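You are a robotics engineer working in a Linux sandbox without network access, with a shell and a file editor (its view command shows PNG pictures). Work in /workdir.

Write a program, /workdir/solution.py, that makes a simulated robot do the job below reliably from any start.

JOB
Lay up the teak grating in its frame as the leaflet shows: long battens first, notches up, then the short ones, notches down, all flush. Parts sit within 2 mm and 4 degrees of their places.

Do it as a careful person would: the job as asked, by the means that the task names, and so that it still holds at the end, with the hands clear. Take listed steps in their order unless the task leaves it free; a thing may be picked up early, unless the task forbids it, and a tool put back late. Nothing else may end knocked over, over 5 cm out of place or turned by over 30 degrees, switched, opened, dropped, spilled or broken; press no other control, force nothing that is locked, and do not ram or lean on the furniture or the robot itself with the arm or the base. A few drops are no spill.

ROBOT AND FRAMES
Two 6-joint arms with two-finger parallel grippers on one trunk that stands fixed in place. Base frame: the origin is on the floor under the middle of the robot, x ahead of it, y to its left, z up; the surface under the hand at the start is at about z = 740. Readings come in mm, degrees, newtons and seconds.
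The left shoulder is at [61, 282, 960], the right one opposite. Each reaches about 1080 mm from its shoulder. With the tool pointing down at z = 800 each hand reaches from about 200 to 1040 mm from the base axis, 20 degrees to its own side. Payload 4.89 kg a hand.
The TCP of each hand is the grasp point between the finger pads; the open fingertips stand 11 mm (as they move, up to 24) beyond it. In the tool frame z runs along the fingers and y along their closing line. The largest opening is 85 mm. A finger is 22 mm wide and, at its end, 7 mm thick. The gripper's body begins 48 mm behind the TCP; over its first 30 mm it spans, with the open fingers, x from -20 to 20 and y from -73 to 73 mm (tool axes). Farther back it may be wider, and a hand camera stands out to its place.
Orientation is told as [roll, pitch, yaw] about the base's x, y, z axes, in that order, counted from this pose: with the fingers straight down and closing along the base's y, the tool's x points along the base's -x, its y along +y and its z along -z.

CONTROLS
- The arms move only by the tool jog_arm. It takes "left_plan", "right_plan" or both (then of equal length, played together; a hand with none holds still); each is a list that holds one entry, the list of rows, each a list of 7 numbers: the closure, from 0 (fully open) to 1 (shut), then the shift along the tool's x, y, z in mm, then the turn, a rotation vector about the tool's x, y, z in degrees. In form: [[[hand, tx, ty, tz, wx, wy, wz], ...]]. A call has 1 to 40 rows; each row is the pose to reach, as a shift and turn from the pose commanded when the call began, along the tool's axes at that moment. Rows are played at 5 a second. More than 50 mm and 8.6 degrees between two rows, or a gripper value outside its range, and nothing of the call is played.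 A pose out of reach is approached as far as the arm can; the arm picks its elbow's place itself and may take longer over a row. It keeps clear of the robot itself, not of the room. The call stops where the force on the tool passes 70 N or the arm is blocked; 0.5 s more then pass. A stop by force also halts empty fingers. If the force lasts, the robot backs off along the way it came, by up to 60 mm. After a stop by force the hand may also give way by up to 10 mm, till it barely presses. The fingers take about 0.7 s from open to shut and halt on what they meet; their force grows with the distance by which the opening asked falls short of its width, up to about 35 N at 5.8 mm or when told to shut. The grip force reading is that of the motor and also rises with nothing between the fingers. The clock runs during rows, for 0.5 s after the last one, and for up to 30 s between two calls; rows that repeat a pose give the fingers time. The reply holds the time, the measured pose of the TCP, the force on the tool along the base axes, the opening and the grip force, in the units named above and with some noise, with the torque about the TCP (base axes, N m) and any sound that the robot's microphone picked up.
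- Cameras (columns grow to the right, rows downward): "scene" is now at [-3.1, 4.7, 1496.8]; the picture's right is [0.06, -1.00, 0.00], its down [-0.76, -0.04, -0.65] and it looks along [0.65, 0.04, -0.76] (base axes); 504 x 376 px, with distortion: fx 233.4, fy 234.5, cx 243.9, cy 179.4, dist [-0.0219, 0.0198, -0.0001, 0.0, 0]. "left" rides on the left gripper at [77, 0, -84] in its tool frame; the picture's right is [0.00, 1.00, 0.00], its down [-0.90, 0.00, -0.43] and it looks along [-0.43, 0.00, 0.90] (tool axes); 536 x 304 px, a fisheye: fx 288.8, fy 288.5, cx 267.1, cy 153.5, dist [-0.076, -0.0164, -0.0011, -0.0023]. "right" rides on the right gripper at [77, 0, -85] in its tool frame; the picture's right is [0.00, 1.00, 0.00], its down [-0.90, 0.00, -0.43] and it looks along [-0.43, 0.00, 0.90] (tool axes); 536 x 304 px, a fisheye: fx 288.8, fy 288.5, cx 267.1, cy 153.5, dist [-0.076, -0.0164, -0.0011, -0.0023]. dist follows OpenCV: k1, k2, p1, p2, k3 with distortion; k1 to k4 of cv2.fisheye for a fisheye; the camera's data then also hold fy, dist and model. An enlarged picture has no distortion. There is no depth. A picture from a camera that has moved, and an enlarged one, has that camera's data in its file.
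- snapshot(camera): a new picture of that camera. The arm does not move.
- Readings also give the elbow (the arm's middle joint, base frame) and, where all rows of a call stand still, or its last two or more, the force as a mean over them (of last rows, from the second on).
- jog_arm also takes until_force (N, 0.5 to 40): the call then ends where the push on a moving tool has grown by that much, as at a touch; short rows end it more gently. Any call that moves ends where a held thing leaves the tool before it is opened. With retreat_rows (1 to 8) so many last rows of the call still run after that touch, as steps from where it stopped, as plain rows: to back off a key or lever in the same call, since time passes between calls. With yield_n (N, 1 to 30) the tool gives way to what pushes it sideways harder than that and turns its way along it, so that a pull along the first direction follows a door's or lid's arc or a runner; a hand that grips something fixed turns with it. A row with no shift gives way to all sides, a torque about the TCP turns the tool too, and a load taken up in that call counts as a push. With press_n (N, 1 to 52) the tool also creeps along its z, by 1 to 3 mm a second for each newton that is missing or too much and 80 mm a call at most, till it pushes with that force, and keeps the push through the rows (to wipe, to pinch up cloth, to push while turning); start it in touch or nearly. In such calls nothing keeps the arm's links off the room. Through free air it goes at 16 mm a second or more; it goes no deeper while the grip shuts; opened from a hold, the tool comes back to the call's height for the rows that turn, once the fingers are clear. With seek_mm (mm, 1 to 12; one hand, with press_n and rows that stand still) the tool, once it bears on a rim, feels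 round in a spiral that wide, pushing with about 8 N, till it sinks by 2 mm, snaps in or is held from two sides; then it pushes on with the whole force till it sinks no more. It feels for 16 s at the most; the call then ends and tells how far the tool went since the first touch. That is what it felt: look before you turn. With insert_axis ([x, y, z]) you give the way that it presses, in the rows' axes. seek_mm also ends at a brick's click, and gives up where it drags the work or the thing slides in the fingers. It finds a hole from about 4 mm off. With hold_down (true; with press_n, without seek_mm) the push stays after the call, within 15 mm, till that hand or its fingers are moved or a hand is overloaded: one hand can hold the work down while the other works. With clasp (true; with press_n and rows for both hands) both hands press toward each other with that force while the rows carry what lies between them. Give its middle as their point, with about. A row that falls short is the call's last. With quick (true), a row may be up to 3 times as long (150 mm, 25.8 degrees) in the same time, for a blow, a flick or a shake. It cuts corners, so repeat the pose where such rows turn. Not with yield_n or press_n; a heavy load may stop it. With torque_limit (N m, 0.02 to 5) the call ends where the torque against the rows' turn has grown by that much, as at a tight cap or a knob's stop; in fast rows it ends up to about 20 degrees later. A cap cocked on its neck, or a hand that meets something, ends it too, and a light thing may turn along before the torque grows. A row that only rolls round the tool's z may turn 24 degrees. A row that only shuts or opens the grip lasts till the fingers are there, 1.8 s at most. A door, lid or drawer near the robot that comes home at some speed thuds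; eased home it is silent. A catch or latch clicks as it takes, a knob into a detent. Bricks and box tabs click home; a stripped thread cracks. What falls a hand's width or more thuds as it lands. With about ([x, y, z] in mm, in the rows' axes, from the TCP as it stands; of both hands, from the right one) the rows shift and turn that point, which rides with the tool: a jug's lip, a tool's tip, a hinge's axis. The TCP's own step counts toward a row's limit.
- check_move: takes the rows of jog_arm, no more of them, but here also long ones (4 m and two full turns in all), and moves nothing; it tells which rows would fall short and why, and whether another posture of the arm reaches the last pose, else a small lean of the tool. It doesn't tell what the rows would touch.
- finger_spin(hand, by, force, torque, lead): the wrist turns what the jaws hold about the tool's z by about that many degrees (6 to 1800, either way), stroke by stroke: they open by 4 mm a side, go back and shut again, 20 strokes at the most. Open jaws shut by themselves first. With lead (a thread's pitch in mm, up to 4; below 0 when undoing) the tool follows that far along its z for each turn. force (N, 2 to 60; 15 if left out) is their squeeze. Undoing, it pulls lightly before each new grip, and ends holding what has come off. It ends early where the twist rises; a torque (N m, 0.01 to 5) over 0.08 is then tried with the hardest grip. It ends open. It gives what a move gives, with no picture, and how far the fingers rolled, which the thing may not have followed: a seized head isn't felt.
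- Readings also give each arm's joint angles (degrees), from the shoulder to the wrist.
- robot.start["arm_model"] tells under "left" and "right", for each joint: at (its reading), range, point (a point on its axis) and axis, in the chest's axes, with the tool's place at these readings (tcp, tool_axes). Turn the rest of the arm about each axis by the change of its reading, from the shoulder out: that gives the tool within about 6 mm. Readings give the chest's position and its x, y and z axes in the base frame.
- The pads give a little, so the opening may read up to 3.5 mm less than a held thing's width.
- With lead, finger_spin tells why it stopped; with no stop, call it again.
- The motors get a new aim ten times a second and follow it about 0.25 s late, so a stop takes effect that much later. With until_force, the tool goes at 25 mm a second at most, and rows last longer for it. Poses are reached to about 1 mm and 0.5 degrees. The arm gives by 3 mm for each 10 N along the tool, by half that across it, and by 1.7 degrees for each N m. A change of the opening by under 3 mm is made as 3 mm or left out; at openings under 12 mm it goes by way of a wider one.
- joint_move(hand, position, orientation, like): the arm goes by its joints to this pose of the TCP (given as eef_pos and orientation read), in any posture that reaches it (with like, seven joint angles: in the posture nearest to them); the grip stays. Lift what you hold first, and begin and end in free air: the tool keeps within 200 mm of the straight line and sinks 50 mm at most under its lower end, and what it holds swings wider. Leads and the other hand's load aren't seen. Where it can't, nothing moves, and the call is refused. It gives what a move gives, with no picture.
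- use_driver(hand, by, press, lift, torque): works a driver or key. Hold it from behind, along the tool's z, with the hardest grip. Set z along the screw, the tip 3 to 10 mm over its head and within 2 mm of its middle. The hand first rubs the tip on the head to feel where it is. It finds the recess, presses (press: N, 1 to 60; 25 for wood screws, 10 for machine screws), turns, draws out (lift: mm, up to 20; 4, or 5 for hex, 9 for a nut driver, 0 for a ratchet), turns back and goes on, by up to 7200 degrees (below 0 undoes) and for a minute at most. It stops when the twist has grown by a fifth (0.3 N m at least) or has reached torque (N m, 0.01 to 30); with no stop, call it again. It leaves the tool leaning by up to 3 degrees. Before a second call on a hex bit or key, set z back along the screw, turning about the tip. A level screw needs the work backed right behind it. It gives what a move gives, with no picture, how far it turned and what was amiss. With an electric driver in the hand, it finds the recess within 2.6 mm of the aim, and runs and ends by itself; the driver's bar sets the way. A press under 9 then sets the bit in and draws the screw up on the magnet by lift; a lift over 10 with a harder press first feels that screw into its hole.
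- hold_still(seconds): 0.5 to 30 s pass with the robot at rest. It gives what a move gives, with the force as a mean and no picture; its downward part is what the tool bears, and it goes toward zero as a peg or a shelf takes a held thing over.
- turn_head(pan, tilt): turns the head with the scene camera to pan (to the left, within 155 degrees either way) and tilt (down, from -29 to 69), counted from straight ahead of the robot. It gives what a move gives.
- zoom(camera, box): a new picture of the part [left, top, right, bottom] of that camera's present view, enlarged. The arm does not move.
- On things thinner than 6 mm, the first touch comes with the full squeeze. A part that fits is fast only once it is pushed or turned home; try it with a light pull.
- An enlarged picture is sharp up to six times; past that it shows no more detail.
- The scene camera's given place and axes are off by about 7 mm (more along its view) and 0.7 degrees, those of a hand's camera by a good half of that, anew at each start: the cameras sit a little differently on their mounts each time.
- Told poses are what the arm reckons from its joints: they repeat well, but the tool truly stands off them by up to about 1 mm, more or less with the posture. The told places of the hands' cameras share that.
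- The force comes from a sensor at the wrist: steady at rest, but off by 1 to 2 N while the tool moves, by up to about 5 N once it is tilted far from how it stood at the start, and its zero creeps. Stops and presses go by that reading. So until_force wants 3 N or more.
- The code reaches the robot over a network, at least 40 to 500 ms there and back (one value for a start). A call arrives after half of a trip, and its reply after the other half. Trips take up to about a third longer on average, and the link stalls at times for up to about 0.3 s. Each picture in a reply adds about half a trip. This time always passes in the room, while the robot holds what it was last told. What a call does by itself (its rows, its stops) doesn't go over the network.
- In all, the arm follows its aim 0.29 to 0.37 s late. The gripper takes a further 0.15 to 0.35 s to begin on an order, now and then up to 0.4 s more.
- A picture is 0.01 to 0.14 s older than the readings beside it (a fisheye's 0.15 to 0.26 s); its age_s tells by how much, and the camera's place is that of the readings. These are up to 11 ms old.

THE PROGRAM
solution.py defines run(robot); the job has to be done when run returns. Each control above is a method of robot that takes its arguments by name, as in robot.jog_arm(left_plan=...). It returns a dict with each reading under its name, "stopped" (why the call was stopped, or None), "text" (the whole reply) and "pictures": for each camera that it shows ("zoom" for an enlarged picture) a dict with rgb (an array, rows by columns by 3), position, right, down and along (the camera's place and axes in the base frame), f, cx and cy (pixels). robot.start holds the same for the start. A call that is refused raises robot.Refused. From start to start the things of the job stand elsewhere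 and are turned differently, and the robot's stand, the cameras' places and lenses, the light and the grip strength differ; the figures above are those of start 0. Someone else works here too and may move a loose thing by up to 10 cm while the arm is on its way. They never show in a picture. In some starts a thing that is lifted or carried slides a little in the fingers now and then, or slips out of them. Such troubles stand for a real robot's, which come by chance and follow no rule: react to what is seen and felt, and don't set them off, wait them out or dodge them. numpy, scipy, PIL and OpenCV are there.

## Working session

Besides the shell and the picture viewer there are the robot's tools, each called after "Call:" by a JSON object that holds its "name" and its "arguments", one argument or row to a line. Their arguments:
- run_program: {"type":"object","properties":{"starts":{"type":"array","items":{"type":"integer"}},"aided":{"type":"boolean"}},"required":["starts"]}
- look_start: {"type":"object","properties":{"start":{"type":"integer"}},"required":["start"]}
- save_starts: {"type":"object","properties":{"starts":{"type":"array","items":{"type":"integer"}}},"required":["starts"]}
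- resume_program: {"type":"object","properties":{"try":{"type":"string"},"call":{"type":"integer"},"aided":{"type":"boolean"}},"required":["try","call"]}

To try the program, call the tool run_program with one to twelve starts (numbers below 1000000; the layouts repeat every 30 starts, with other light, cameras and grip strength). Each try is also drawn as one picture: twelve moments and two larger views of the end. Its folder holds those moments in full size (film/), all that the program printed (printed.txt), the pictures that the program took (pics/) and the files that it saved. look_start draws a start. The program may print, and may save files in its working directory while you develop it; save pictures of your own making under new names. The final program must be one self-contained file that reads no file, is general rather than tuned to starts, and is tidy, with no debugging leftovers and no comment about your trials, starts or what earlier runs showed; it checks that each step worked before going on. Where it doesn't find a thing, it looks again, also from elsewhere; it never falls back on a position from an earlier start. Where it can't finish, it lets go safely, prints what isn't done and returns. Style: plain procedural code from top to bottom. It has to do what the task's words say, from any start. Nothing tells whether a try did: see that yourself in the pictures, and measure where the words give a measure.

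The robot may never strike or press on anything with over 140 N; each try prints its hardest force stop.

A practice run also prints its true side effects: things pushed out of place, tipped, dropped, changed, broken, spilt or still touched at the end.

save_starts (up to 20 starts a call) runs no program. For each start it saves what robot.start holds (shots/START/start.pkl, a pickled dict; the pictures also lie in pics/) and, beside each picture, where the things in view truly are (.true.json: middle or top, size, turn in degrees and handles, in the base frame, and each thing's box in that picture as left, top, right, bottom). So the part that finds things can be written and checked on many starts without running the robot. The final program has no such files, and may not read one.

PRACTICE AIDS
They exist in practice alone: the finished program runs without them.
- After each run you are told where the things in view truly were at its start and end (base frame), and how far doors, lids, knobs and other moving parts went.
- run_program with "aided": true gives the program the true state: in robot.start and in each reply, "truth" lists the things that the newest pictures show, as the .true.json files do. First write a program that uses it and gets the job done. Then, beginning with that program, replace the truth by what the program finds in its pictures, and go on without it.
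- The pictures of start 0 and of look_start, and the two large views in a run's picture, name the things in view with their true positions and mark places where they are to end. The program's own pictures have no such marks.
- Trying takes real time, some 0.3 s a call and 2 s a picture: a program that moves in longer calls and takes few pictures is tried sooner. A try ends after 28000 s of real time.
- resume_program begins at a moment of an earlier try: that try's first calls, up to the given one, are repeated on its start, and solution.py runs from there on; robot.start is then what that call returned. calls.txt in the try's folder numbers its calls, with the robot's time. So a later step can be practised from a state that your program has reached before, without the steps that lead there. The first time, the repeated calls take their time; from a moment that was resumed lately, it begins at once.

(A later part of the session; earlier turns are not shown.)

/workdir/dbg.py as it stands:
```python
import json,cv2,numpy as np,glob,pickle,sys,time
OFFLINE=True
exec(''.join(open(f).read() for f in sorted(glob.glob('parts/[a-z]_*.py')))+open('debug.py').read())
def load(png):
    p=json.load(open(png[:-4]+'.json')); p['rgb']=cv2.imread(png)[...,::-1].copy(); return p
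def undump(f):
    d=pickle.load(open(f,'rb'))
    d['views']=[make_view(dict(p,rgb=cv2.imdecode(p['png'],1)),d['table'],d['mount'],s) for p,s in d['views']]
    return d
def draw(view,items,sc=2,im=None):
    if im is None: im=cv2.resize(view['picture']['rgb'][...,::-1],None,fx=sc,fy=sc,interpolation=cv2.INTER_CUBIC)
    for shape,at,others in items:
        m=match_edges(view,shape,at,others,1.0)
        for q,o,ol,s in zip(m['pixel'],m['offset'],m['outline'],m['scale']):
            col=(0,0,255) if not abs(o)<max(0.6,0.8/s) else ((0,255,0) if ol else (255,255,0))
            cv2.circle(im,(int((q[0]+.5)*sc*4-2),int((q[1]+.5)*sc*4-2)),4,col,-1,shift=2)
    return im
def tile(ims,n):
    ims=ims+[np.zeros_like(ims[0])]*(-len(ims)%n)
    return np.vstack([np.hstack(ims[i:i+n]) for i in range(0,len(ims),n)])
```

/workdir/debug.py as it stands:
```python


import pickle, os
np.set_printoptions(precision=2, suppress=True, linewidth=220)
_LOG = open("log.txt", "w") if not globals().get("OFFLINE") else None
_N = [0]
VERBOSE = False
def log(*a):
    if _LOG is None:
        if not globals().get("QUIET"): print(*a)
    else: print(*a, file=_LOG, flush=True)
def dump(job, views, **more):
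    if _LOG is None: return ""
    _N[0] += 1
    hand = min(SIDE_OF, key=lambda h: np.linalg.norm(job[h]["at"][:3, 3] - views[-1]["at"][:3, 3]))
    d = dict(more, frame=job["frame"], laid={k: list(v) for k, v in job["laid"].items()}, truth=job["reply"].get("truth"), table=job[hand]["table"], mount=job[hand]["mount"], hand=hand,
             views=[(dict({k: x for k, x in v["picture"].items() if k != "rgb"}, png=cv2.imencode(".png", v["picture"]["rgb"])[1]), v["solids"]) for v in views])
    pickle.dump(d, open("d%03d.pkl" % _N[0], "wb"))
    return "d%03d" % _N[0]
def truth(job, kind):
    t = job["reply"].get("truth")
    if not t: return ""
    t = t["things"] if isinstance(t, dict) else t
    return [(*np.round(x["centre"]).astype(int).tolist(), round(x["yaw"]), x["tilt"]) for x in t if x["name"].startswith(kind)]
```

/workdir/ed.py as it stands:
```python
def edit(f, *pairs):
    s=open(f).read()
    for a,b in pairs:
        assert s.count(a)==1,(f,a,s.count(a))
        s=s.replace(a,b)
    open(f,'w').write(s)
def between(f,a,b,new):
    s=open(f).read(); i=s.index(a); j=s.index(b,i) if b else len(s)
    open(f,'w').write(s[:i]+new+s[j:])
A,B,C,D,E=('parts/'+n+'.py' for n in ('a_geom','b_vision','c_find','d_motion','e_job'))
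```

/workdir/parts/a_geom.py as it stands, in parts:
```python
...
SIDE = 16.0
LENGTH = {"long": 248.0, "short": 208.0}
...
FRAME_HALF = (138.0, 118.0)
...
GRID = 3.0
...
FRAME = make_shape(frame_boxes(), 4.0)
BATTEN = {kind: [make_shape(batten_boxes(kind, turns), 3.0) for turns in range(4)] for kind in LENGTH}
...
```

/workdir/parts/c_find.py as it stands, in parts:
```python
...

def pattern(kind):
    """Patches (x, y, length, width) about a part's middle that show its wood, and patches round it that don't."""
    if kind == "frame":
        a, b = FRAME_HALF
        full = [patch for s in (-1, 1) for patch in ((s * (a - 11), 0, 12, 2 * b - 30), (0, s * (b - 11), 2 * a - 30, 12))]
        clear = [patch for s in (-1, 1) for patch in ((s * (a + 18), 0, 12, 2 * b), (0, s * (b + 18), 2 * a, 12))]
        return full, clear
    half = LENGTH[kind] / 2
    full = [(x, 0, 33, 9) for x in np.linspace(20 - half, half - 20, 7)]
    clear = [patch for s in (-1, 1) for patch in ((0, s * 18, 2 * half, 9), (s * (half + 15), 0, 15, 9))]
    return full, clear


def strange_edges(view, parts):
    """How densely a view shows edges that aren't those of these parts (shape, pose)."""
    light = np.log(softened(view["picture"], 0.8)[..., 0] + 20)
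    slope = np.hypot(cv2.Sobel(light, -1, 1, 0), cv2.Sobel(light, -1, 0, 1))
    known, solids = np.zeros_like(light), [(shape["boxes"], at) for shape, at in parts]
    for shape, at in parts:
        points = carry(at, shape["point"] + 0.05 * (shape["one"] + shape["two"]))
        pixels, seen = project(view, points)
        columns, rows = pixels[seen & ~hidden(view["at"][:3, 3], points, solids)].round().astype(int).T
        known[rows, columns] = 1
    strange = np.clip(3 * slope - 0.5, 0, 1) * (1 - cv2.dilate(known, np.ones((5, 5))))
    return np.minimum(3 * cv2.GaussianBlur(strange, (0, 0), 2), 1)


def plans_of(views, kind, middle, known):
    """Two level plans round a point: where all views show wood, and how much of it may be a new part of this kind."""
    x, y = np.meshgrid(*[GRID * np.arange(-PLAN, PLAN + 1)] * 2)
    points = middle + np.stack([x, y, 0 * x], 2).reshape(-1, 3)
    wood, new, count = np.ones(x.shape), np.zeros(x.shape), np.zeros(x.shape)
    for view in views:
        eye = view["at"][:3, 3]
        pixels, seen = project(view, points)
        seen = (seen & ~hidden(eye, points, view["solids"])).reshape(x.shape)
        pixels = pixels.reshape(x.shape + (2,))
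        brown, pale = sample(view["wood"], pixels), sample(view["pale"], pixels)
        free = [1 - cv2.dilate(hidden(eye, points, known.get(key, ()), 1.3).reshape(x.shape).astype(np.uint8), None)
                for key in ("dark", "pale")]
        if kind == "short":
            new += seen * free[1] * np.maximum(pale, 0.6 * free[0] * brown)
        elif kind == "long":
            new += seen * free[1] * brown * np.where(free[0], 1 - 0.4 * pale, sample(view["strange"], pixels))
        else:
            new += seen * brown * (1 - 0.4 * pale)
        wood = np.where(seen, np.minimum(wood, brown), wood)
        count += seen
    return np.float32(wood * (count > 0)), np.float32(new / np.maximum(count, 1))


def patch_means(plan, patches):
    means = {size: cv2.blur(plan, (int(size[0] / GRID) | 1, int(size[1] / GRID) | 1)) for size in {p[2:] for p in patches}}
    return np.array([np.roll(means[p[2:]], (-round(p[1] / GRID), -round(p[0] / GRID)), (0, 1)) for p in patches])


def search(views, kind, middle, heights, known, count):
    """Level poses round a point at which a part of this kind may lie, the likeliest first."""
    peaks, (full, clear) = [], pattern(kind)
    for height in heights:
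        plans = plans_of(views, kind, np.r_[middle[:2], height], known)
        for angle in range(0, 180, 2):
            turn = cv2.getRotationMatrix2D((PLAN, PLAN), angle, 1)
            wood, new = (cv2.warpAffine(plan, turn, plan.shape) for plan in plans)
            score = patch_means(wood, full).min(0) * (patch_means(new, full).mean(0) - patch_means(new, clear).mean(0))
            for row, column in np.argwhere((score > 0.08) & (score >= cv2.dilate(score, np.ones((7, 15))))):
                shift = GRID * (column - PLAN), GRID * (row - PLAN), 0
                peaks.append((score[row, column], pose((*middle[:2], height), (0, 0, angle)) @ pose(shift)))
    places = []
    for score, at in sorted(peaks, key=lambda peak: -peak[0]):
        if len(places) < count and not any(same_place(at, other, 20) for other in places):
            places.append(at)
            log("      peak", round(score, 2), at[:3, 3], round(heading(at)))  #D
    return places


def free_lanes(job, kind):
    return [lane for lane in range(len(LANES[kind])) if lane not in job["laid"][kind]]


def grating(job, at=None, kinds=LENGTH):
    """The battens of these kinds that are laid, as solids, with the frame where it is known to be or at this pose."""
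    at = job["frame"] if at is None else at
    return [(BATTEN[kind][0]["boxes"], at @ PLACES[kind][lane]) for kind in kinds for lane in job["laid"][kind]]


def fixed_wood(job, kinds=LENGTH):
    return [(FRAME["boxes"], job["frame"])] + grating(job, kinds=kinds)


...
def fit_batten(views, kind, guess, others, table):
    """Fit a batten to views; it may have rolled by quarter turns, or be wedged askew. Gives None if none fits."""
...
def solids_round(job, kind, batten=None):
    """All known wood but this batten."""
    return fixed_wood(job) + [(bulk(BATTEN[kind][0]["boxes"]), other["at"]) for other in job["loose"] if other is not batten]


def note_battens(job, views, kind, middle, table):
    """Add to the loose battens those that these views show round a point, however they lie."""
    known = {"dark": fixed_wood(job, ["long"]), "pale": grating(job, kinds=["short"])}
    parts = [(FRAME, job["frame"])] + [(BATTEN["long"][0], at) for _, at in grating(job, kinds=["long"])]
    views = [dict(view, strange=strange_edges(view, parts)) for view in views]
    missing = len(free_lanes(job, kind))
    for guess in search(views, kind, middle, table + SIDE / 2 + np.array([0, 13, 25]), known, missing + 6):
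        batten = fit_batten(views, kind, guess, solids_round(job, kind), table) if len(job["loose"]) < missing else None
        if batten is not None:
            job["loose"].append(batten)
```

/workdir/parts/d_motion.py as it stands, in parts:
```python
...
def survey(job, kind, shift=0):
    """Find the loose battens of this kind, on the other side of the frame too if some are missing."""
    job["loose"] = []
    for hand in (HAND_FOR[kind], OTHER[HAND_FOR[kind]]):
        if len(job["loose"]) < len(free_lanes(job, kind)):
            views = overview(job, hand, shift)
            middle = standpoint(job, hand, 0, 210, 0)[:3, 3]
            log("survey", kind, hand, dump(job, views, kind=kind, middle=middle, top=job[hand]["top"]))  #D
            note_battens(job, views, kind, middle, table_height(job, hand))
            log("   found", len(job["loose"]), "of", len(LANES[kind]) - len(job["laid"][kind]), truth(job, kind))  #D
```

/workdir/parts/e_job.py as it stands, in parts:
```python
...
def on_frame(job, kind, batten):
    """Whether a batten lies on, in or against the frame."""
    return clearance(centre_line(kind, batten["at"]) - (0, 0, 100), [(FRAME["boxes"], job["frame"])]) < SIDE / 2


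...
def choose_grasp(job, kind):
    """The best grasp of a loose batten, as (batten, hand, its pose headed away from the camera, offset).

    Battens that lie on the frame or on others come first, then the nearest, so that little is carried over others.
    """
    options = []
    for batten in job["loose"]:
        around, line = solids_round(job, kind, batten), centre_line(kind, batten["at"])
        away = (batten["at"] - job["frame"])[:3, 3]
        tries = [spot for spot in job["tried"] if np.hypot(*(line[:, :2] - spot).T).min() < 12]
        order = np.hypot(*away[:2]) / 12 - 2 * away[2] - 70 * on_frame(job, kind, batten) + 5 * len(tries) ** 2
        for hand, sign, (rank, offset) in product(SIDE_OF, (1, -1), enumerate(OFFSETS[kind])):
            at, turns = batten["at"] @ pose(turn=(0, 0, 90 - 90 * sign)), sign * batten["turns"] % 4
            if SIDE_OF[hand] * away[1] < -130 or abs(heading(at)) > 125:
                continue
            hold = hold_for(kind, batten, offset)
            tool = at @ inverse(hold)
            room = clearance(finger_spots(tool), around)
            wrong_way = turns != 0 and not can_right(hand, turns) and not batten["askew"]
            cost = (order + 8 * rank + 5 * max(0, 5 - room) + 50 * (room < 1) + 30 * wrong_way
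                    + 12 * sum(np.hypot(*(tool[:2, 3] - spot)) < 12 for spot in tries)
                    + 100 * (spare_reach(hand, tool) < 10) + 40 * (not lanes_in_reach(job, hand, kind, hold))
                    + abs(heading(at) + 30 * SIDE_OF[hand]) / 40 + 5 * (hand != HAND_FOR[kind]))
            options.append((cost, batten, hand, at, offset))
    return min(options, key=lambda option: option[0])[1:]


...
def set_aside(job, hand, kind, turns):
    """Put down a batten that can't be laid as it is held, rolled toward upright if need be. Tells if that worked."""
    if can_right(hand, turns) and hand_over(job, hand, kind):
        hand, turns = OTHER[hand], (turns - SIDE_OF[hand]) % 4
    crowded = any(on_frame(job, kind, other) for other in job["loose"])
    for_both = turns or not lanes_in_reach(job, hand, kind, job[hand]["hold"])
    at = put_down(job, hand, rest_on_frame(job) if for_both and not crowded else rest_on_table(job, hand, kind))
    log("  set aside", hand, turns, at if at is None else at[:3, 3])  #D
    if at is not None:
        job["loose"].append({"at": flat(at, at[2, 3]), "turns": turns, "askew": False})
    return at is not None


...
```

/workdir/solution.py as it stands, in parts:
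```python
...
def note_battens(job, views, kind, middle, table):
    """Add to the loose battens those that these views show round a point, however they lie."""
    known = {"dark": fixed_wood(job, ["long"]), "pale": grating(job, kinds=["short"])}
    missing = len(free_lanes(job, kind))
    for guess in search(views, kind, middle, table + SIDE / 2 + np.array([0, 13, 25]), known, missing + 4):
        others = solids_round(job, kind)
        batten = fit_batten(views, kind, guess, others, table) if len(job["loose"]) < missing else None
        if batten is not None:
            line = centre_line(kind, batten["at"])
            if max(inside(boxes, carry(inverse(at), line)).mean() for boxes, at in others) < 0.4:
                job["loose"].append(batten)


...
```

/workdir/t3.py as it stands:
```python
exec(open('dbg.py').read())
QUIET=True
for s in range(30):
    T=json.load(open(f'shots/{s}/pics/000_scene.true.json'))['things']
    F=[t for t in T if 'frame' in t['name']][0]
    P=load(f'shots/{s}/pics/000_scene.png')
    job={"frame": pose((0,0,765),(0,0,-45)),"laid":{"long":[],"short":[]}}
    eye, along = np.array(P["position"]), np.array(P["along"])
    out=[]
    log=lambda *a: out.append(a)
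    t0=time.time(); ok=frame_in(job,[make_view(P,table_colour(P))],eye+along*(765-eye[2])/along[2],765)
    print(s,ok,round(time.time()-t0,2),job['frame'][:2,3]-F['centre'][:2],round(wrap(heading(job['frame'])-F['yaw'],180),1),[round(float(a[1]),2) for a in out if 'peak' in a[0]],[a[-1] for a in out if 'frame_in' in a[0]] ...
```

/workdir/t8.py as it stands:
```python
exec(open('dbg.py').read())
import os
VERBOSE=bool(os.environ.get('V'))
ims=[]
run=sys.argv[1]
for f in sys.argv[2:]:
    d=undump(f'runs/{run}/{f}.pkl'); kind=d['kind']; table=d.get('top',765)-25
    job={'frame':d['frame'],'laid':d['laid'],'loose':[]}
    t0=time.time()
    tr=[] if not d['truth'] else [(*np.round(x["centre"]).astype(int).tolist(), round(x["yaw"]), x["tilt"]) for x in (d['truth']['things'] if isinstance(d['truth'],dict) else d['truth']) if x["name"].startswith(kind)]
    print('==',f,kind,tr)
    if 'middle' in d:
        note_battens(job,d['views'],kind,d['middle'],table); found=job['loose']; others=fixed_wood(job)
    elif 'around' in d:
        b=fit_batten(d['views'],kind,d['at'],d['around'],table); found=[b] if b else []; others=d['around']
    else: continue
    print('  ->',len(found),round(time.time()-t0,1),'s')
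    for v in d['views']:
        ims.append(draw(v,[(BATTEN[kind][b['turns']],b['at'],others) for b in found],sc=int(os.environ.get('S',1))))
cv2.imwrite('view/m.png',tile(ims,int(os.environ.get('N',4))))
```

```bash
cd /workdir && cat > /tmp/e.py <<'EOF'
exec(open('ed.py').read())
edit(C,
('''    """Patches (x, y, length, width) about a part's middle that show its wood, and patches round it that don't."""
    if kind == "frame":
        a, b = FRAME_HALF
        full = [patch for s in (-1, 1) for patch in ((s * (a - 11), 0, 12, 2 * b - 30), (0, s * (b - 11), 2 * a - 30, 12))]
        clear = [patch for s in (-1, 1) for patch in ((s * (a + 18), 0, 12, 2 * b), (0, s * (b + 18), 2 * a, 12))]
        return full, clear
    half = LENGTH[kind] / 2
    full = [(x, 0, 33, 9) for x in np.linspace(20 - half, half - 20, 7)]
    clear = [patch for s in (-1, 1) for patch in ((0, s * 18, 2 * half, 9), (s * (half + 15), 0, 15, 9))]
    return full, clear
''','''    """Patches (x, y, length, width) about a part's middle: on its wood, beside it, and beyond its ends."""
    if kind == "frame":
        a, b = FRAME_HALF
        halves = [[(a - 11, 0, 12, 2 * b - 30), (0, b - 11, 2 * a - 30, 12)],
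                  [(0, b + 18, 2 * a, 12)], [(a + 18, 0, 12, 2 * b)]]
    else:
        a = LENGTH[kind] / 2
        halves = [[(x, 0, 33, 9) for x in np.linspace(0, a - 20, 4)], [(0, 18, 2 * a, 9)], [(a + 15, 0, 15, 9)]]
    return [{(s * x, s * y, length, width) for x, y, length, width in half for s in (-1, 1)} for half in halves]
'''),
('''    """Two level plans round a point: where all views show wood, and how much of it may be a new part of this kind."""''',
 '''    """Two level plans round a point: where all views show wood, and where they show no new part of this kind."""'''),
('''np.float32(new / np.maximum(count, 1))''','''np.float32((count - new) / np.maximum(count, 1))'''),
('''    peaks, (full, clear) = [], pattern(kind)
''','''    peaks, (body, sides, ends) = [], pattern(kind)
'''),
('''            wood, new = (cv2.warpAffine(plan, turn, plan.shape) for plan in plans)
            score = patch_means(wood, full).min(0) * (patch_means(new, full).mean(0) - patch_means(new, clear).mean(0))
''','''            wood, bare = (cv2.warpAffine(plan, turn, plan.shape) for plan in plans)
            contrast = patch_means(bare, sides | ends).mean(0) - patch_means(bare, body).mean(0)
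            score = contrast * patch_means(wood, body).min(0) * patch_means(bare, ends).max(0)
'''),
('''known, missing + 6)''','''known, missing + 4)'''),
)
EOF
cp -r parts old/parts_before_rim; python /tmp/e.py && python t8.py 019_start106 d019 d020 d021 d022 d023 d025 d026 d027 d028 d030 d031 d032 d033 d034 d035 2>&1 | cut -c1-200 | grep -v "False"
```

```text
== d019 long [(544, 108, 757, 179, 0), (543, 68, 757, -1, 0), (537, 232, 773, 168, 0), (544, 148, 757, -1, 0)]
      peak 0.68 [357.48  22.48 748.2 ] 90
      peak 0.56 [357.48 583.48 748.2 ] 90
      peak 0.39 [532.63 231.97 773.2 ] 166
      peak 0.39 [466.13 -82.74 748.2 ] 174
      peak 0.3 [536.92 235.65 773.2 ] 178
      fit [536.48 231.22 773.18] [  0.4    0.37 167.64] turns 0 edges 0.83 cross 0.81 True
  -> 1 2.6 s
== d020 long [(544, 108, 757, 179, 0), (543, 68, 757, -1, 0), (537, 232, 773, 168, 0), (544, 148, 757, -1, 0)]
      peak 0.52 [ 358.3  -385.61  747.6 ] 90
      peak 0.41 [465.78 -83.41 747.6 ] 174
      peak 0.38 [358.3  232.39 747.6 ] 90
      peak 0.28 [541.3  233.46 760.6 ] 164
      peak 0.25 [ 586.23 -171.13  747.6 ] 178
      fit [537.18 231.51 771.49] [  0.56   0.09 167.72] turns 0 edges 0.81 cross 0.80 True
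  -> 1 4.4 s
== d021 long [(544, 108, 757, 179, 0), (543, 68, 757, -1, 0), (537, 232, 773, 168, 0), (544, 148, 757, -1, 0)]
      peak 0.65 [357.7   22.34 748.2 ] 90
      peak 0.49 [357.7  583.34 748.2 ] 90
      peak 0.43 [532.36 226.27 773.2 ] 168
      peak 0.38 [466.59 -82.01 748.2 ] 172
      peak 0.37 [536.38 232.6  773.2 ] 176
      fit [536.73 231.11 772.84] [  0.26   0.1  167.55] turns 0 edges 0.81 cross 0.87 True
  -> 1 3.8 s
== d022 long [(544, 108, 757, 179, 0), (543, 68, 757, -1, 0), (537, 232, 773, 168, 0), (544, 148, 757, -1, 0)]
      peak 0.52 [ 354.94 -370.29  772.6 ] 90
      peak 0.39 [358.63 238.44 747.6 ] 92
      peak 0.38 [468.41 -80.77 747.6 ] 172
      peak 0.29 [543.82 232.95 760.6 ] 164
      peak 0.25 [357.15  42.04 747.6 ] 86
      fit [ 356.48 -354.8   764.93] [-0.78  0.92 89.99] turns 2 edges 0.94 cross 0.15 True
      fit [ 356.53 -394.87  765.  ] [-1.19  1.06 90.  ] turns 2 edges 0.87 cross 0.12 True
      fit [537.19 231.52 772.2 ] [  0.52   0.23 167.63] turns 0 edges 0.83 cross 0.78 True
  -> 1 7.7 s
== d023 long [(544, 108, 757, 179, 0), (543, 68, 757, -1, 0), (537, 232, 773, 168, 0), (544, 148, 757, -1, 0)]
      peak 0.71 [354.59  22.76 748.2 ] 90
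      peak 0.58 [354.59 577.76 761.2 ] 90
      peak 0.44 [537.59 235.76 761.2 ] 0
      peak 0.41 [534.93 228.61 773.2 ] 166
      peak 0.39 [466.48 -81.59 748.2 ] 172
      fit [355.76 566.43 750.32] [77.34 -2.4  90.45] turns 1 edges 0.91 cross 0.10 True
      fit [355.36 606.52 752.58] [77.48 -2.65 90.45] turns 1 edges 0.81 cross 0.12 True
      fit [537.52 236.18 771.65] [ 5.66  1.68 -2.01] turns 3 edges 0.37 cross 0.38 True
      fit [536.81 231.26 773.18] [  0.91   0.3  167.54] turns 0 edges 0.80 cross 0.81 True
  -> 1 8.5 s
== d025 long [(544, 108, 757, 179, 0), (543, 68, 757, -1, 0), (537, 232, 773, 168, 0), (544, 148, 757, -1, 0)]
      peak 0.67 [357.59  22.09 748.2 ] 90
      peak 0.54 [357.59 583.09 748.2 ] 90
      peak 0.38 [466.24 -83.13 748.2 ] 174
      peak 0.37 [536.13 225.69 773.2 ] 170
      peak 0.3 [537.03 235.26 773.2 ] 178
      fit [536.5  231.07 772.86] [  0.34   0.08 167.56] turns 0 edges 0.84 cross 0.87 True
  -> 1 4.3 s
== d026 long [(544, 108, 757, 179, 0), (543, 68, 757, -1, 0), (537, 232, 773, 168, 0), (544, 148, 757, -1, 0)]
      peak 0.53 [ 358.33 -388.56  747.6 ] 90
      peak 0.4 [465.82 -83.36 747.6 ] 174
      peak 0.35 [358.33 232.44 747.6 ] 90
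      peak 0.28 [541.34 233.51 760.6 ] 164
      peak 0.26 [ 586.27 -171.08  747.6 ] 178
      fit [537.54 231.77 771.29] [ -0.02   0.18 167.69] turns 0 edges 0.82 cross 0.81 True
  -> 1 4.2 s
== d027 long [(544, 108, 757, 179, 0), (543, 68, 757, -1, 0), (537, 232, 773, 168, 0), (544, 148, 757, -1, 0)]
      peak 0.67 [354.64  19.36 761.2 ] 90
      peak 0.5 [357.64 580.36 748.2 ] 90
      peak 0.42 [535.7  231.13 773.2 ] 166
      peak 0.38 [466.52 -81.99 748.2 ] 172
      peak 0.37 [537.64 235.36 761.2 ] 0
      fit [536.74 231.07 773.1 ] [  0.58   0.2  167.58] turns 0 edges 0.79 cross 0.85 True
  -> 1 3.3 s
== d028 long [(544, 108, 757, 179, 0), (543, 68, 757, -1, 0), (537, 232, 773, 168, 0), (544, 148, 757, -1, 0)]
      peak 0.53 [ 355.2  -370.27  772.6 ] 90
      peak 0.44 [355.2  235.73 760.6 ] 90
      peak 0.38 [468.68 -80.75 747.6 ] 172
      peak 0.29 [540.37 224.77 772.6 ] 166
      peak 0.25 [ 586.2  -169.27  747.6 ] 0
      fit [ 356.02 -369.11  767.46] [-1.56 -1.16 90.09] turns 2 edges 0.81 cross 0.28 True
  -> 1 3.0 s
== d030 long [(544, 108, 757, 179, 0), (543, 68, 757, -1, 0), (537, 232, 773, 168, 0), (544, 148, 757, -1, 0)]
      peak 0.7 [357.93  22.11 748.2 ] 90
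      peak 0.54 [357.93 583.11 748.2 ] 90
      peak 0.38 [466.58 -83.1  748.2 ] 174
      peak 0.37 [535.99 230.88 761.2 ] 166
      peak 0.31 [536.81 235.36 773.2 ] 176
      fit [536.83 231.06 772.73] [  0.2    0.32 167.61] turns 0 edges 0.82 cross 0.84 True
  -> 1 2.0 s
== d031 long [(544, 108, 757, 179, 0), (543, 68, 757, -1, 0), (537, 232, 773, 168, 0), (544, 148, 757, -1, 0)]
      peak 0.53 [ 358.4 -389.   747.6] 90
      peak 0.39 [358.4 232.  747.6] 90
      peak 0.38 [465.58 -86.78 747.6 ] 174
      peak 0.25 [ 586.4 -173.   747.6] 0
      peak 0.25 [541.41 233.07 760.6 ] 164
      fit [537.55 232.66 768.19] [  0.7    0.44 167.6 ] turns 0 edges 0.74 cross 0.76 True
  -> 1 9.2 s
== d032 long [(544, 108, 757, 179, 0), (543, 68, 757, -1, 0), (537, 232, 773, 168, 0), (544, 148, 757, -1, 0)]
      peak 0.63 [354.75   1.51 773.2 ] 90
      peak 0.49 [357.75 580.51 748.2 ] 90
      peak 0.42 [535.97 228.75 773.2 ] 168
      peak 0.38 [466.64 -81.84 748.2 ] 172
      peak 0.35 [537.75 235.51 761.2 ] 0
      fit [537.01 231.26 773.  ] [  0.25   0.35 167.56] turns 0 edges 0.81 cross 0.86 True
  -> 1 4.3 s
== d033 long [(544, 108, 757, 179, 0), (543, 68, 757, -1, 0), (537, 232, 773, 168, 0), (544, 148, 757, -1, 0)]
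      peak 0.48 [ 358.08 -385.3   747.6 ] 90
      peak 0.42 [358.08 232.7  747.6 ] 90
      peak 0.37 [468.56 -80.77 747.6 ] 172
      peak 0.29 [540.25 224.75 772.6 ] 166
      peak 0.25 [ 586.08 -169.3   747.6 ] 0
      fit [537.48 231.69 771.59] [  0.43   0.45 167.5 ] turns 0 edges 0.84 cross 0.84 True
  -> 1 6.3 s
== d034 long [(544, 108, 757, 179, 0), (543, 68, 757, -1, 0), (537, 232, 773, 168, 0), (544, 148, 757, -1, 0)]
      peak 0.7 [354.71  22.78 748.2 ] 90
      peak 0.6 [354.71 577.78 761.2 ] 90
      peak 0.48 [534.71 235.78 761.2 ] 0
      peak 0.39 [535.31 226.08 773.2 ] 168
      peak 0.39 [466.6  -81.57 748.2 ] 172
      fit [353.67 593.34 762.43] [-4.26 -1.36 90.26] turns 2 edges 0.76 cross 0.04 True
      fit [537.21 236.37 771.25] [ 8.6   1.9  -1.85] turns 0 edges 0.37 cross 0.41 True
      fit [536.98 231.23 772.95] [  0.93   0.26 167.49] turns 0 edges 0.82 cross 0.84 True
  -> 1 8.6 s
== d035 long [(544, 108, 757, 179, 0), (543, 68, 757, -1, 0), (537, 232, 773, 168, 0), (544, 148, 757, -1, 0)]
      peak 0.53 [ 351.9  -358.25  772.6 ] 90
      peak 0.53 [ 468.9  -478.25  772.6 ] 0
      peak 0.5 [354.9  232.75 747.6 ] 90
      peak 0.38 [468.37 -83.36 747.6 ] 174
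      peak 0.35 [ 460.08 -505.59  747.6 ] 178
      fit [ 353.31 -379.21  769.29] [-9.01  0.25 90.09] turns 0 edges 0.69 cross 0.21 True
      fit [ 493.31 -492.12  764.5 ] [49.19  2.97 -3.15] turns 0 edges 0.48 cross 0.12 True
      fit [ 453.71 -489.41  767.02] [48.57  2.73 -2.9 ] turns 0 edges 0.48 cross 0.08 True
      fit [ 533.62 -493.32  763.41] [49.37  2.57 -2.71] turns 0 edges 0.44 cross 0.06 True
      fit [ 478.42 -513.24  747.33] [  9.12  -2.02 177.8 ] turns 3 edges 0.58 cross 0.09 True
      fit [ 438.08 -511.78  748.73] [  9.6   -2.08 177.77] turns 3 edges 0.53 cross 0.05 True
  -> 0 12.3 s
```

```bash
cd /workdir && python t3.py
```

```text
0 True 0.34 [-3.89 -3.98] 0.8 [0.97, 0.53, 0.46] [np.float64(0.88)]
1 True 0.36 [-16.68   3.33] -0.3 [0.98, 0.49, 0.45] [np.float64(0.95)]
2 True 0.36 [-1.7   3.15] 0.3 [0.94, 0.47, 0.44] [np.float64(0.94)]
3 True 0.36 [ 2.29 -0.74] -0.3 [0.96, 0.52, 0.47] [np.float64(0.91)]
4 True 0.4 [ 1.49 11.2 ] -0.1 [0.96, 0.48, 0.45] [np.float64(0.94)]
5 True 0.36 [15.49 -3.11] 0.1 [0.96, 0.45, 0.38] [np.float64(0.91)]
6 True 0.36 [-7.07 -6.12] -0.5 [0.97, 0.49, 0.45] [np.float64(0.94)]
7 True 0.37 [ -7.97 -13.2 ] 0.4 [0.95, 0.48, 0.45] [np.float64(0.94)]
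8 True 0.41 [-26.22   8.8 ] -0.4 [0.99, 0.53, 0.48] [np.float64(0.7)]
9 True 0.36 [ 5.1  -0.18] -0.3 [0.98, 0.5, 0.47] [np.float64(0.94)]
10 True 0.3 [-5.16 -5.87] 0.2 [0.94, 0.62, 0.47] [np.float64(0.93)]
11 True 0.3 [-2.14 -0.02] 0.6 [0.97, 0.5, 0.45] [np.float64(0.92)]
12 True 0.3 [ -4.2 -14.2] -1.0 [0.95, 0.52, 0.45] [np.float64(0.96)]
13 True 0.32 [-12.1    4.45] 0.1 [0.94, 0.58, 0.46] [np.float64(0.96)]
14 True 0.29 [4.32 7.61] 1.0 [0.96, 0.51, 0.41] [np.float64(0.93)]
15 True 0.29 [-3.22  2.85] -0.1 [0.93, 0.63, 0.62] [np.float64(0.92)]
16 True 0.29 [-9.13 -8.12] -0.7 [0.99, 0.52, 0.48] [np.float64(0.64)]
17 True 0.33 [-0.82  4.81] 0.1 [0.98, 0.47, 0.46] [np.float64(0.95)]
18 True 0.31 [ 3.19 -8.05] -0.3 [0.95, 0.52, 0.43] [np.float64(0.92)]
19 True 0.29 [ 1.72 -6.18] -0.5 [0.94, 0.47, 0.45] [np.float64(0.95)]
20 True 0.29 [10.87  5.82] -0.5 [0.91, 0.48, 0.46] [np.float64(0.92)]
21 True 0.32 [ 2.09 -1.54] -0.0 [0.89, 0.47, 0.45] [np.float64(0.96)]
22 True 0.31 [8.96 6.58] -0.5 [0.9, 0.51, 0.43] [np.float64(0.89)]
23 True 0.31 [ 10.83 -17.7 ] -0.0 [0.99, 0.46, 0.45] [np.float64(0.93)]
24 True 0.29 [2.07 3.28] 0.9 [0.95, 0.52, 0.43] [np.float64(0.93)]
25 True 0.3 [10.53 -2.24] 0.0 [0.92, 0.48, 0.45] [np.float64(0.95)]
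26 True 0.3 [0.97 2.8 ] -0.0 [0.97, 0.49, 0.46] [np.float64(0.9)]
27 True 0.29 [-9.6  10.55] 0.5 [0.88, 0.46, 0.46] [np.float64(0.89)]
28 True 0.35 [ 1.95 -4.29] -0.8 [0.98, 0.53, 0.45] [np.float64(0.92)]
29 True 0.3 [ -1.85 -14.63] -0.5 [0.98, 0.5, 0.48] [np.float64(0.94)]
```

```bash
cd /workdir && cat > t16.py <<'EOF'
exec(open('dbg.py').read())
run=sys.argv[1]; ims=[]
for f in sys.argv[2:]:
    d=undump(f'runs/{run}/{f}.pkl'); kind=d['kind']; table=d.get('top',765)-25
    job={'frame':d['frame'],'laid':d['laid'],'loose':[]}
    known = {"dark": fixed_wood(job, ["long"]), "pale": grating(job, kinds=["short"])}
    parts = [(FRAME, job["frame"])] + [(BATTEN["long"][0], at) for _, at in grating(job, kinds=["long"])]
    views = [dict(view, strange=strange_edges(view, parts)) for view in d['views']]
    w,b=plans_of(views,kind,np.r_[d['middle'][:2],table+8],known)
    print(d['middle'])
    ims+=[cv2.cvtColor(np.uint8(255*np.clip(p,0,1)),cv2.COLOR_GRAY2BGR) for p in (w,b)]
    top=np.hstack([v['picture']['rgb'][...,::-1] for v in d['views']])
row=np.hstack(ims)
top=cv2.resize(top,(row.shape[1],int(top.shape[0]*row.shape[1]/top.shape[1])))
cv2.imwrite('view/m.png',np.vstack([top,row]))
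EOF
python t16.py 019_start106 d019 d035
```

```text
[543.48 337.48 765.2 ]
[543.9  -82.25 764.6 ]
```

View /workdir/view/m.png

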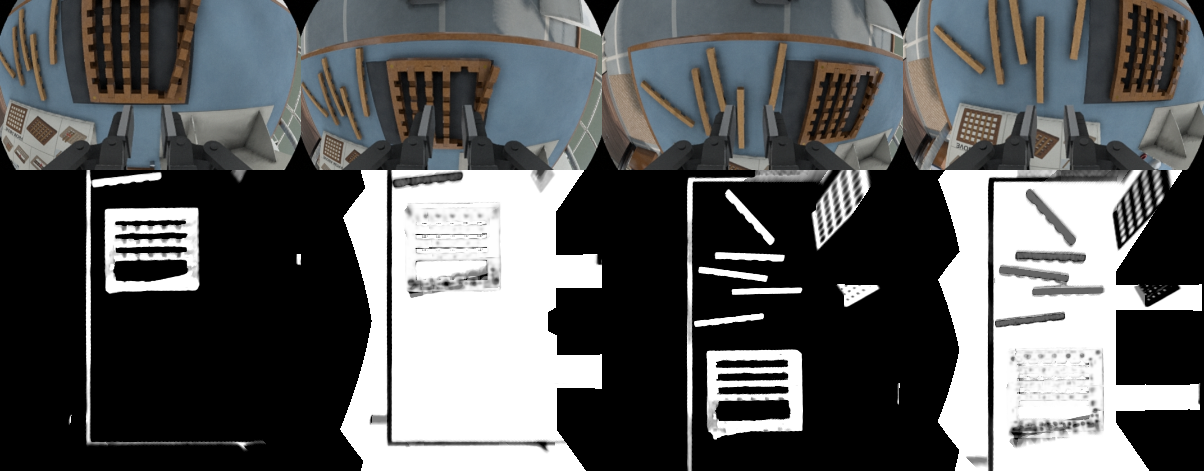

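```bash
cd /workdir && cat > /tmp/e.py <<'EOF'
exec(open('ed.py').read())
between(C,'def pattern(kind):','def strange_edges','''def pattern(kind):
    """Patches (x, y, length, width) about a part's middle: on its wood, round it, and on along a batten's line."""
    if kind == "frame":
        a, b = FRAME_HALF
        body = [(a - 11, 0, 12, 2 * b - 30), (0, b - 11, 2 * a - 30, 12)]
        around, onward = [(a + 18, 0, 12, 2 * b), (0, b + 18, 2 * a, 12)], []
    else:
        a = LENGTH[kind] / 2
        body = [(x, 0, 33, 9) for x in np.linspace(0, a - 20, 4)]
        around, onward = [(a + 15, 0, 15, 9), (0, 18, 2 * a, 9)], [(a + 70, 0, 120, 9)]
    return [{(s * x, s * y, *size) for x, y, *size in half for s in (-1, 1)} for half in (body, around, onward)]


''')
edit(C,
('''(body, sides, ends) = [], pattern(kind)''','''(body, around, onward) = [], pattern(kind)'''),
('''            contrast = patch_means(bare, sides | ends).mean(0) - patch_means(bare, body).mean(0)
            score = contrast * patch_means(wood, body).min(0) * patch_means(bare, ends).max(0)
''','''            contrast = patch_means(bare, around).mean(0) - patch_means(bare, body).mean(0)
            ending = 0.3 + 0.7 * patch_means(bare, onward).min(0, initial=1)
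            score = contrast * ending * patch_means(wood, body).min(0)
'''),
('''(score > 0.08)''','''(score > 0.06)'''),
('''    missing = len(free_lanes(job, kind))
    for guess in search(views, kind, middle, table + SIDE / 2 + np.array([0, 13, 25]), known, missing + 4):
        batten = fit_batten(views, kind, guess, solids_round(job, kind), table) if len(job["loose"]) < missing else None
        if batten is not None:
            job["loose"].append(batten)
''','''    for guess in search(views, kind, middle, table + SIDE / 2 + np.array([0, 13, 25]), known, unfound(job, kind) + 8):
        batten = fit_batten(views, kind, guess, solids_round(job, kind), table) if unfound(job, kind) > 0 else None
        if batten is not None:
            job["loose"].append(batten)
'''),
('''def note_battens(''','''def unfound(job, kind):
    """How many battens of this kind are neither laid nor clearly seen."""
    return len(free_lanes(job, kind)) - sum(batten["sure"] for batten in job["loose"])


def note_battens('''),
)
edit(D,('''        if len(job["loose"]) < len(free_lanes(job, kind)):''','''        if unfound(job, kind) > 0:'''))
edit(E,
('''"turns": turns, "askew": False})''','''"turns": turns, "askew": False, "sure": True})'''),
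('''        order = np.hypot(*away[:2]) / 12 - 2 * away[2] - 70 * on_frame(job, kind, batten) + 5 * len(tries) ** 2
''','''        order = (np.hypot(*away[:2]) / 12 - 2 * away[2] + 5 * len(tries) ** 2
                 + (-70 if on_frame(job, kind, batten) else 80 * (not batten["sure"])))
'''),
)
EOF
python /tmp/e.py && python t8.py 019_start106 d019 d020 d021 d022 d023 d028 d035 2>&1 | cut -c1-200 | grep -v "False"
```

```text
== d019 long [(544, 108, 757, 179, 0), (543, 68, 757, -1, 0), (537, 232, 773, 168, 0), (544, 148, 757, -1, 0)]
      peak 0.4 [357.96  10.76 748.2 ] 88
      peak 0.34 [535.54 231.24 773.2 ] 166
      peak 0.33 [357.38 336.99 748.2 ] 92
      peak 0.31 [357.9  580.15 748.2 ] 92
      peak 0.31 [357.11 207.16 748.2 ] 94
      peak 0.28 [539.92 235.54 773.2 ] 178
      peak 0.27 [356.31 479.1  773.2 ] 88
      peak 0.23 [466.36 -81.87 748.2 ] 172
      peak 0.13 [522.48 103.48 773.2 ] 0
      fit [536.47 231.22 773.18] [  0.4    0.36 167.64] turns 0 edges 0.83 cross 0.81 True
  -> 1 3.2 s
== d020 long [(544, 108, 757, 179, 0), (543, 68, 757, -1, 0), (537, 232, 773, 168, 0), (544, 148, 757, -1, 0)]
      peak 0.34 [358.03  -1.06 747.6 ] 88
      peak 0.3 [ 356.89 -389.34  747.6 ] 92
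      peak 0.27 [541.3  233.46 760.6 ] 164
      peak 0.23 [358.99 238.11 747.6 ] 92
      peak 0.23 [355.91 110.08 747.6 ] 88
      peak 0.22 [ 358.16 -169.17  760.6 ] 88
      peak 0.21 [ 536.01 -275.02  747.6 ] 2
      peak 0.2 [465.38 -83.64 747.6 ] 172
      peak 0.19 [533.77 239.91 747.6 ] 176
      fit [537.18 231.51 771.49] [  0.56   0.09 167.72] turns 0 edges 0.81 cross 0.80 True
  -> 1 1.5 s
== d021 long [(544, 108, 757, 179, 0), (543, 68, 757, -1, 0), (537, 232, 773, 168, 0), (544, 148, 757, -1, 0)]
      peak 0.4 [532.36 226.27 773.2 ] 168
      peak 0.35 [543.7  235.34 761.2 ] 0
      peak 0.35 [358.4   16.61 748.2 ] 88
      peak 0.34 [355.2  268.88 773.2 ] 88
      peak 0.3 [358.12 580.01 748.2 ] 92
      peak 0.29 [356.17 124.76 761.2 ] 88
      peak 0.29 [356.14 378.82 773.2 ] 92
      peak 0.25 [466.35 -82.88 748.2 ] 174
      peak 0.2 [355.18 479.84 761.2 ] 86
      fit [536.73 231.11 772.84] [  0.26   0.1  167.55] turns 0 edges 0.81 cross 0.87 True
  -> 1 1.3 s
== d022 long [(544, 108, 757, 179, 0), (543, 68, 757, -1, 0), (537, 232, 773, 168, 0), (544, 148, 757, -1, 0)]
      peak 0.35 [ 356.89 -366.94  772.6 ] 88
      peak 0.35 [356.76  59.33 747.6 ] 88
      peak 0.28 [358.63 238.44 747.6 ] 92
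      peak 0.28 [543.82 232.95 760.6 ] 164
      peak 0.25 [ 357.01 -161.53  747.6 ] 94
      peak 0.24 [468.41 -80.77 747.6 ] 172
      peak 0.23 [ 475.74 -222.15  747.6 ] 8
      peak 0.23 [356.2  -42.72 760.6 ] 88
      peak 0.22 [541.08 242.26 747.6 ] 172
      fit [ 356.45 -367.21  765.69] [-0.73  0.82 90.01] turns 2 edges 0.95 cross 0.40 True
      fit [537.19 231.52 772.2 ] [  0.52   0.23 167.63] turns 0 edges 0.83 cross 0.78 True
  -> 2 5.7 s
== d023 long [(544, 108, 757, 179, 0), (543, 68, 757, -1, 0), (537, 232, 773, 168, 0), (544, 148, 757, -1, 0)]
      peak 0.41 [353.7   15.93 748.2 ] 92
      peak 0.37 [355.03 221.63 748.2 ] 86
      peak 0.36 [354.4  593.52 748.2 ] 88
      peak 0.34 [353.69 116.46 761.2 ] 86
      peak 0.32 [355.59 402.8  748.2 ] 94
      peak 0.28 [466.48 -81.59 748.2 ] 172
      peak 0.27 [528.59 235.76 761.2 ] 0
      peak 0.24 [534.93 228.61 773.2 ] 166
      peak 0.19 [351.66 474.48 773.2 ] 86
      fit [536.81 231.26 773.18] [  0.91   0.3  167.54] turns 0 edges 0.80 cross 0.81 True
  -> 1 16.7 s
== d028 long [(544, 108, 757, 179, 0), (543, 68, 757, -1, 0), (537, 232, 773, 168, 0), (544, 148, 757, -1, 0)]
      peak 0.36 [ 356.95 -372.92  760.6 ] 88
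      peak 0.34 [356.29  55.25 760.6 ] 92
      peak 0.29 [358.9  238.45 747.6 ] 92
      peak 0.26 [540.37 224.77 772.6 ] 166
      peak 0.23 [468.68 -80.75 747.6 ] 172
      peak 0.23 [541.95 240.73 747.6 ] 174
      peak 0.23 [ 476.   -222.13  747.6 ] 8
      peak 0.23 [355.73 -53.35 747.6 ] 94
      peak 0.22 [ 355.07 -168.73  772.6 ] 88
      fit [ 356.51 -396.57  758.52] [-4.35 -0.44 90.02] turns 2 edges 0.79 cross 0.08 True
      fit [360.33 223.04 747.75] [65.81 -2.47 89.88] turns 1 edges 0.54 cross 0.06 True
      fit [537.33 231.88 771.51] [  0.01   0.22 167.68] turns 0 edges 0.84 cross 0.83 True
  -> 1 6.7 s
== d035 long [(544, 108, 757, 179, 0), (543, 68, 757, -1, 0), (537, 232, 773, 168, 0), (544, 148, 757, -1, 0)]
      peak 0.33 [355.57 -98.43 747.6 ] 94
      peak 0.33 [354.55  48.27 760.6 ] 86
      peak 0.33 [ 357.71 -386.98  747.6 ] 94
      peak 0.32 [358.6  238.47 747.6 ] 92
      peak 0.31 [542.98 224.07 772.6 ] 166
      peak 0.31 [468.37 -83.36 747.6 ] 174
      peak 0.28 [ 355.74 -321.71  747.6 ] 86
      peak 0.22 [ 474.9  -478.25  772.6 ] 0
      peak 0.22 [ 756.41 -377.1   772.6 ] 106
      fit [ 355.87 -399.76  749.03] [-3.83 -1.07 90.26] turns 2 edges 0.81 cross 0.08 True
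      fit [537.21 231.3  772.45] [  0.51   0.43 167.49] turns 0 edges 0.83 cross 0.83 True
  -> 1 8.2 s
```

```bash
cd /workdir && cat > /tmp/e.py <<'EOF'
exec(open('ed.py').read())
between(C,'def pattern(kind):','def strange_edges','''def pattern(kind):
    """Patches (x, y, length, width) about a part's middle that show its wood, and patches round it that don't."""
    if kind == "frame":
        a, b = FRAME_HALF
        body = [(a - 11, 0, 12, 2 * b - 30), (0, b - 11, 2 * a - 30, 12)]
        around = [(a + 18, 0, 12, 2 * b), (0, b + 18, 2 * a, 12)]
    else:
        a = LENGTH[kind] / 2
        body = [(x, 0, 33, 9) for x in np.linspace(0, a - 20, 4)]
        around = [(a + 15, 0, 15, 9), (0, 18, 2 * a, 9)]
    return [{(s * x, s * y, *size) for x, y, *size in half for s in (-1, 1)} for half in (body, around)]


def without_rim(plan):
    """A plan without the straight strips that are longer than two battens, such as the table's rim."""
    strips = cv2.HoughLinesP(np.uint8(plan > 0.4), 1, np.pi / 720, 100, None, 2.05 * LENGTH["long"] / GRID, 1)
    for strip in [] if strips is None else strips.reshape(-1, 2, 2):
        cv2.line(plan, *strip.tolist(), 0, 2)
    return plan


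''')
edit(C,
('''(body, around, onward) = [], pattern(kind)''','''(body, around) = [], pattern(kind)'''),
('''where all views show wood, and where they show no new part of this kind."""''','''where all views show wood, and how much of it may be a new part of this kind."""'''),
('''np.float32((count - new) / np.maximum(count, 1))''','''without_rim(np.float32(new / np.maximum(count, 1)))'''),
('''            wood, bare = (cv2.warpAffine(plan, turn, plan.shape) for plan in plans)
            contrast = patch_means(bare, around).mean(0) - patch_means(bare, body).mean(0)
            ending = 0.3 + 0.7 * patch_means(bare, onward).min(0, initial=1)
            score = contrast * ending * patch_means(wood, body).min(0)
''','''            wood, new = (cv2.warpAffine(plan, turn, plan.shape) for plan in plans)
            contrast = patch_means(new, body).mean(0) - patch_means(new, around).mean(0)
            score = contrast * patch_means(wood, body).min(0)
'''),
('''(score > 0.06)''','''(score > 0.08)'''),
)
EOF
python /tmp/e.py && python t8.py 019_start106 d019 d020 d021 d022 d023 d028 d035 2>&1 | cut -c1-200 | grep -v "False"; python t16.py 019_start106 d019 d035
```

```text
== d019 long [(544, 108, 757, 179, 0), (543, 68, 757, -1, 0), (537, 232, 773, 168, 0), (544, 148, 757, -1, 0)]
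      peak 0.39 [532.63 231.97 773.2 ] 166
      peak 0.38 [465.95 -84.84 748.2 ] 172
      peak 0.31 [539.92 235.54 773.2 ] 178
      peak 0.22 [457.07 -73.75 761.2 ] 178
      peak 0.22 [360.48  19.48 761.2 ] 90
      peak 0.17 [486.48 706.48 748.2 ] 0
      peak 0.16 [454.43 -58.99 773.2 ] 172
      peak 0.14 [522.48 103.48 773.2 ] 0
      peak 0.13 [419.64 143.68 773.2 ] 88
      fit [536.48 231.22 773.18] [  0.4    0.37 167.64] turns 0 edges 0.83 cross 0.81 True
  -> 1 1.4 s
== d020 long [(544, 108, 757, 179, 0), (543, 68, 757, -1, 0), (537, 232, 773, 168, 0), (544, 148, 757, -1, 0)]
      peak 0.38 [465.78 -83.41 747.6 ] 174
      peak 0.29 [361.3   46.39 760.6 ] 90
      peak 0.28 [541.3  233.46 760.6 ] 164
      peak 0.26 [ 706.3  -508.61  747.6 ] 0
      peak 0.25 [ 586.23 -171.13  747.6 ] 178
      peak 0.24 [ 485.01 -221.21  747.6 ] 8
      peak 0.23 [ 536.01 -275.02  747.6 ] 2
      peak 0.21 [ 535.08 -393.23  747.6 ] 48
      peak 0.2 [358.3  235.39 760.6 ] 90
      fit [537.18 231.51 771.49] [  0.56   0.09 167.72] turns 0 edges 0.81 cross 0.80 True
  -> 1 5.7 s
== d021 long [(544, 108, 757, 179, 0), (543, 68, 757, -1, 0), (537, 232, 773, 168, 0), (544, 148, 757, -1, 0)]
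      peak 0.43 [532.36 226.27 773.2 ] 168
      peak 0.38 [543.7  235.34 761.2 ] 0
      peak 0.37 [466.17 -84.98 748.2 ] 172
      peak 0.17 [454.3  -73.79 761.2 ] 178
      peak 0.17 [580.32 218.66 761.2 ] 160
      peak 0.16 [560.84  23.38 748.2 ] 176
      peak 0.14 [448.3  -61.26 773.2 ] 172
      peak 0.13 [660.   130.14 748.2 ] 82
      peak 0.13 [558.7  103.34 773.2 ] 0
      fit [536.73 231.11 772.84] [  0.26   0.1  167.55] turns 0 edges 0.81 cross 0.87 True
  -> 1 1.5 s
== d022 long [(544, 108, 757, 179, 0), (543, 68, 757, -1, 0), (537, 232, 773, 168, 0), (544, 148, 757, -1, 0)]
      peak 0.36 [468.41 -80.77 747.6 ] 172
      peak 0.3 [ 580.14 -506.81  747.6 ] 178
      peak 0.3 [543.82 232.95 760.6 ] 164
      peak 0.25 [ 585.94 -169.29  747.6 ] 0
      peak 0.24 [541.08 242.26 747.6 ] 172
      peak 0.24 [ 535.54 -271.7   747.6 ] 2
      peak 0.23 [ 484.65 -220.89  747.6 ] 8
      peak 0.22 [561.94 232.71 747.6 ] 0
      peak 0.21 [ 536.62 -392.18  747.6 ] 46
      fit [ 575.87 -508.58  749.7 ] [ 31.06  -0.24 179.62] turns 2 edges 0.52 cross 0.20 True
      fit [ 540.17 -508.66  749.88] [ 29.54  -0.36 179.58] turns 2 edges 0.51 cross 0.13 True
      fit [537.19 231.52 772.2 ] [  0.52   0.23 167.63] turns 0 edges 0.83 cross 0.78 True
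  -> 1 7.4 s
== d023 long [(544, 108, 757, 179, 0), (543, 68, 757, -1, 0), (537, 232, 773, 168, 0), (544, 148, 757, -1, 0)]
      peak 0.44 [537.59 235.76 761.2 ] 0
      peak 0.42 [537.84 227.88 773.2 ] 166
      peak 0.4 [466.06 -84.56 748.2 ] 172
      peak 0.27 [534.59  25.76 748.2 ] 0
      peak 0.24 [360.59  16.76 748.2 ] 90
      peak 0.21 [451.19 -73.27 761.2 ] 178
      peak 0.15 [663.43 129.09 748.2 ] 84
      peak 0.11 [588.29 216.16 761.2 ] 158
      peak 0.11 [419.75 143.96 773.2 ] 88
      fit [537.52 236.18 771.65] [ 5.66  1.68 -2.01] turns 3 edges 0.37 cross 0.38 True
      fit [536.8  231.26 773.18] [  0.93   0.3  167.54] turns 0 edges 0.80 cross 0.81 True
  -> 1 5.1 s
== d028 long [(544, 108, 757, 179, 0), (543, 68, 757, -1, 0), (537, 232, 773, 168, 0), (544, 148, 757, -1, 0)]
      peak 0.35 [468.68 -80.75 747.6 ] 172
      peak 0.31 [ 652.2  -508.27  747.6 ] 0
      peak 0.29 [540.37 224.77 772.6 ] 166
      peak 0.25 [ 586.2  -169.27  747.6 ] 0
      peak 0.24 [541.95 240.73 747.6 ] 174
      peak 0.24 [ 484.92 -220.87  747.6 ] 8
      peak 0.24 [ 535.81 -271.68  747.6 ] 2
      peak 0.22 [ 646.2  -487.27  772.6 ] 0
      peak 0.21 [ 534.99 -392.89  747.6 ] 48
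      fit [ 620.7  -516.42  744.13] [ 5.26 -0.06 -0.07] turns 0 edges 0.42 cross 0.21 True
      fit [ 701.17 -516.44  744.39] [ 5.26 -0.44  0.18] turns 0 edges 0.39 cross 0.20 True
      fit [537.33 231.88 771.51] [  0.01   0.22 167.68] turns 0 edges 0.84 cross 0.83 True
  -> 1 5.9 s
== d035 long [(544, 108, 757, 179, 0), (543, 68, 757, -1, 0), (537, 232, 773, 168, 0), (544, 148, 757, -1, 0)]
      peak 0.53 [ 486.9  -478.25  772.6 ] 0
      peak 0.35 [468.37 -83.36 747.6 ] 174
      peak 0.35 [ 493.06 -506.74  747.6 ] 178
      peak 0.34 [542.98 224.07 772.6 ] 166
      peak 0.3 [558.9  229.75 747.6 ] 0
      peak 0.27 [549.42 242.73 747.6 ] 170
      peak 0.27 [ 636.2  -482.67  772.6 ] 176
      peak 0.24 [ 747.05 -477.1   772.6 ] 28
      peak 0.24 [ 651.35 -503.3   760.6 ] 172
      fit [ 491.95 -498.92  757.83] [48.98  5.01 -5.19] turns 0 edges 0.48 cross 0.10 True
      fit [ 530.64 -502.98  754.03] [49.69  4.86 -5.04] turns 0 edges 0.46 cross 0.10 True
      fit [ 453.72 -495.83  760.8 ] [48.72  5.22 -5.43] turns 0 edges 0.47 cross 0.07 True
      fit [ 447.61 -511.69  748.84] [  9.7   -1.97 177.89] turns 3 edges 0.55 cross 0.07 True
      fit [537.21 231.3  772.45] [  0.51   0.43 167.49] turns 0 edges 0.83 cross 0.83 True
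  -> 1 8.2 s
[543.48 337.48 765.2 ]
[543.9  -82.25 764.6 ]
```

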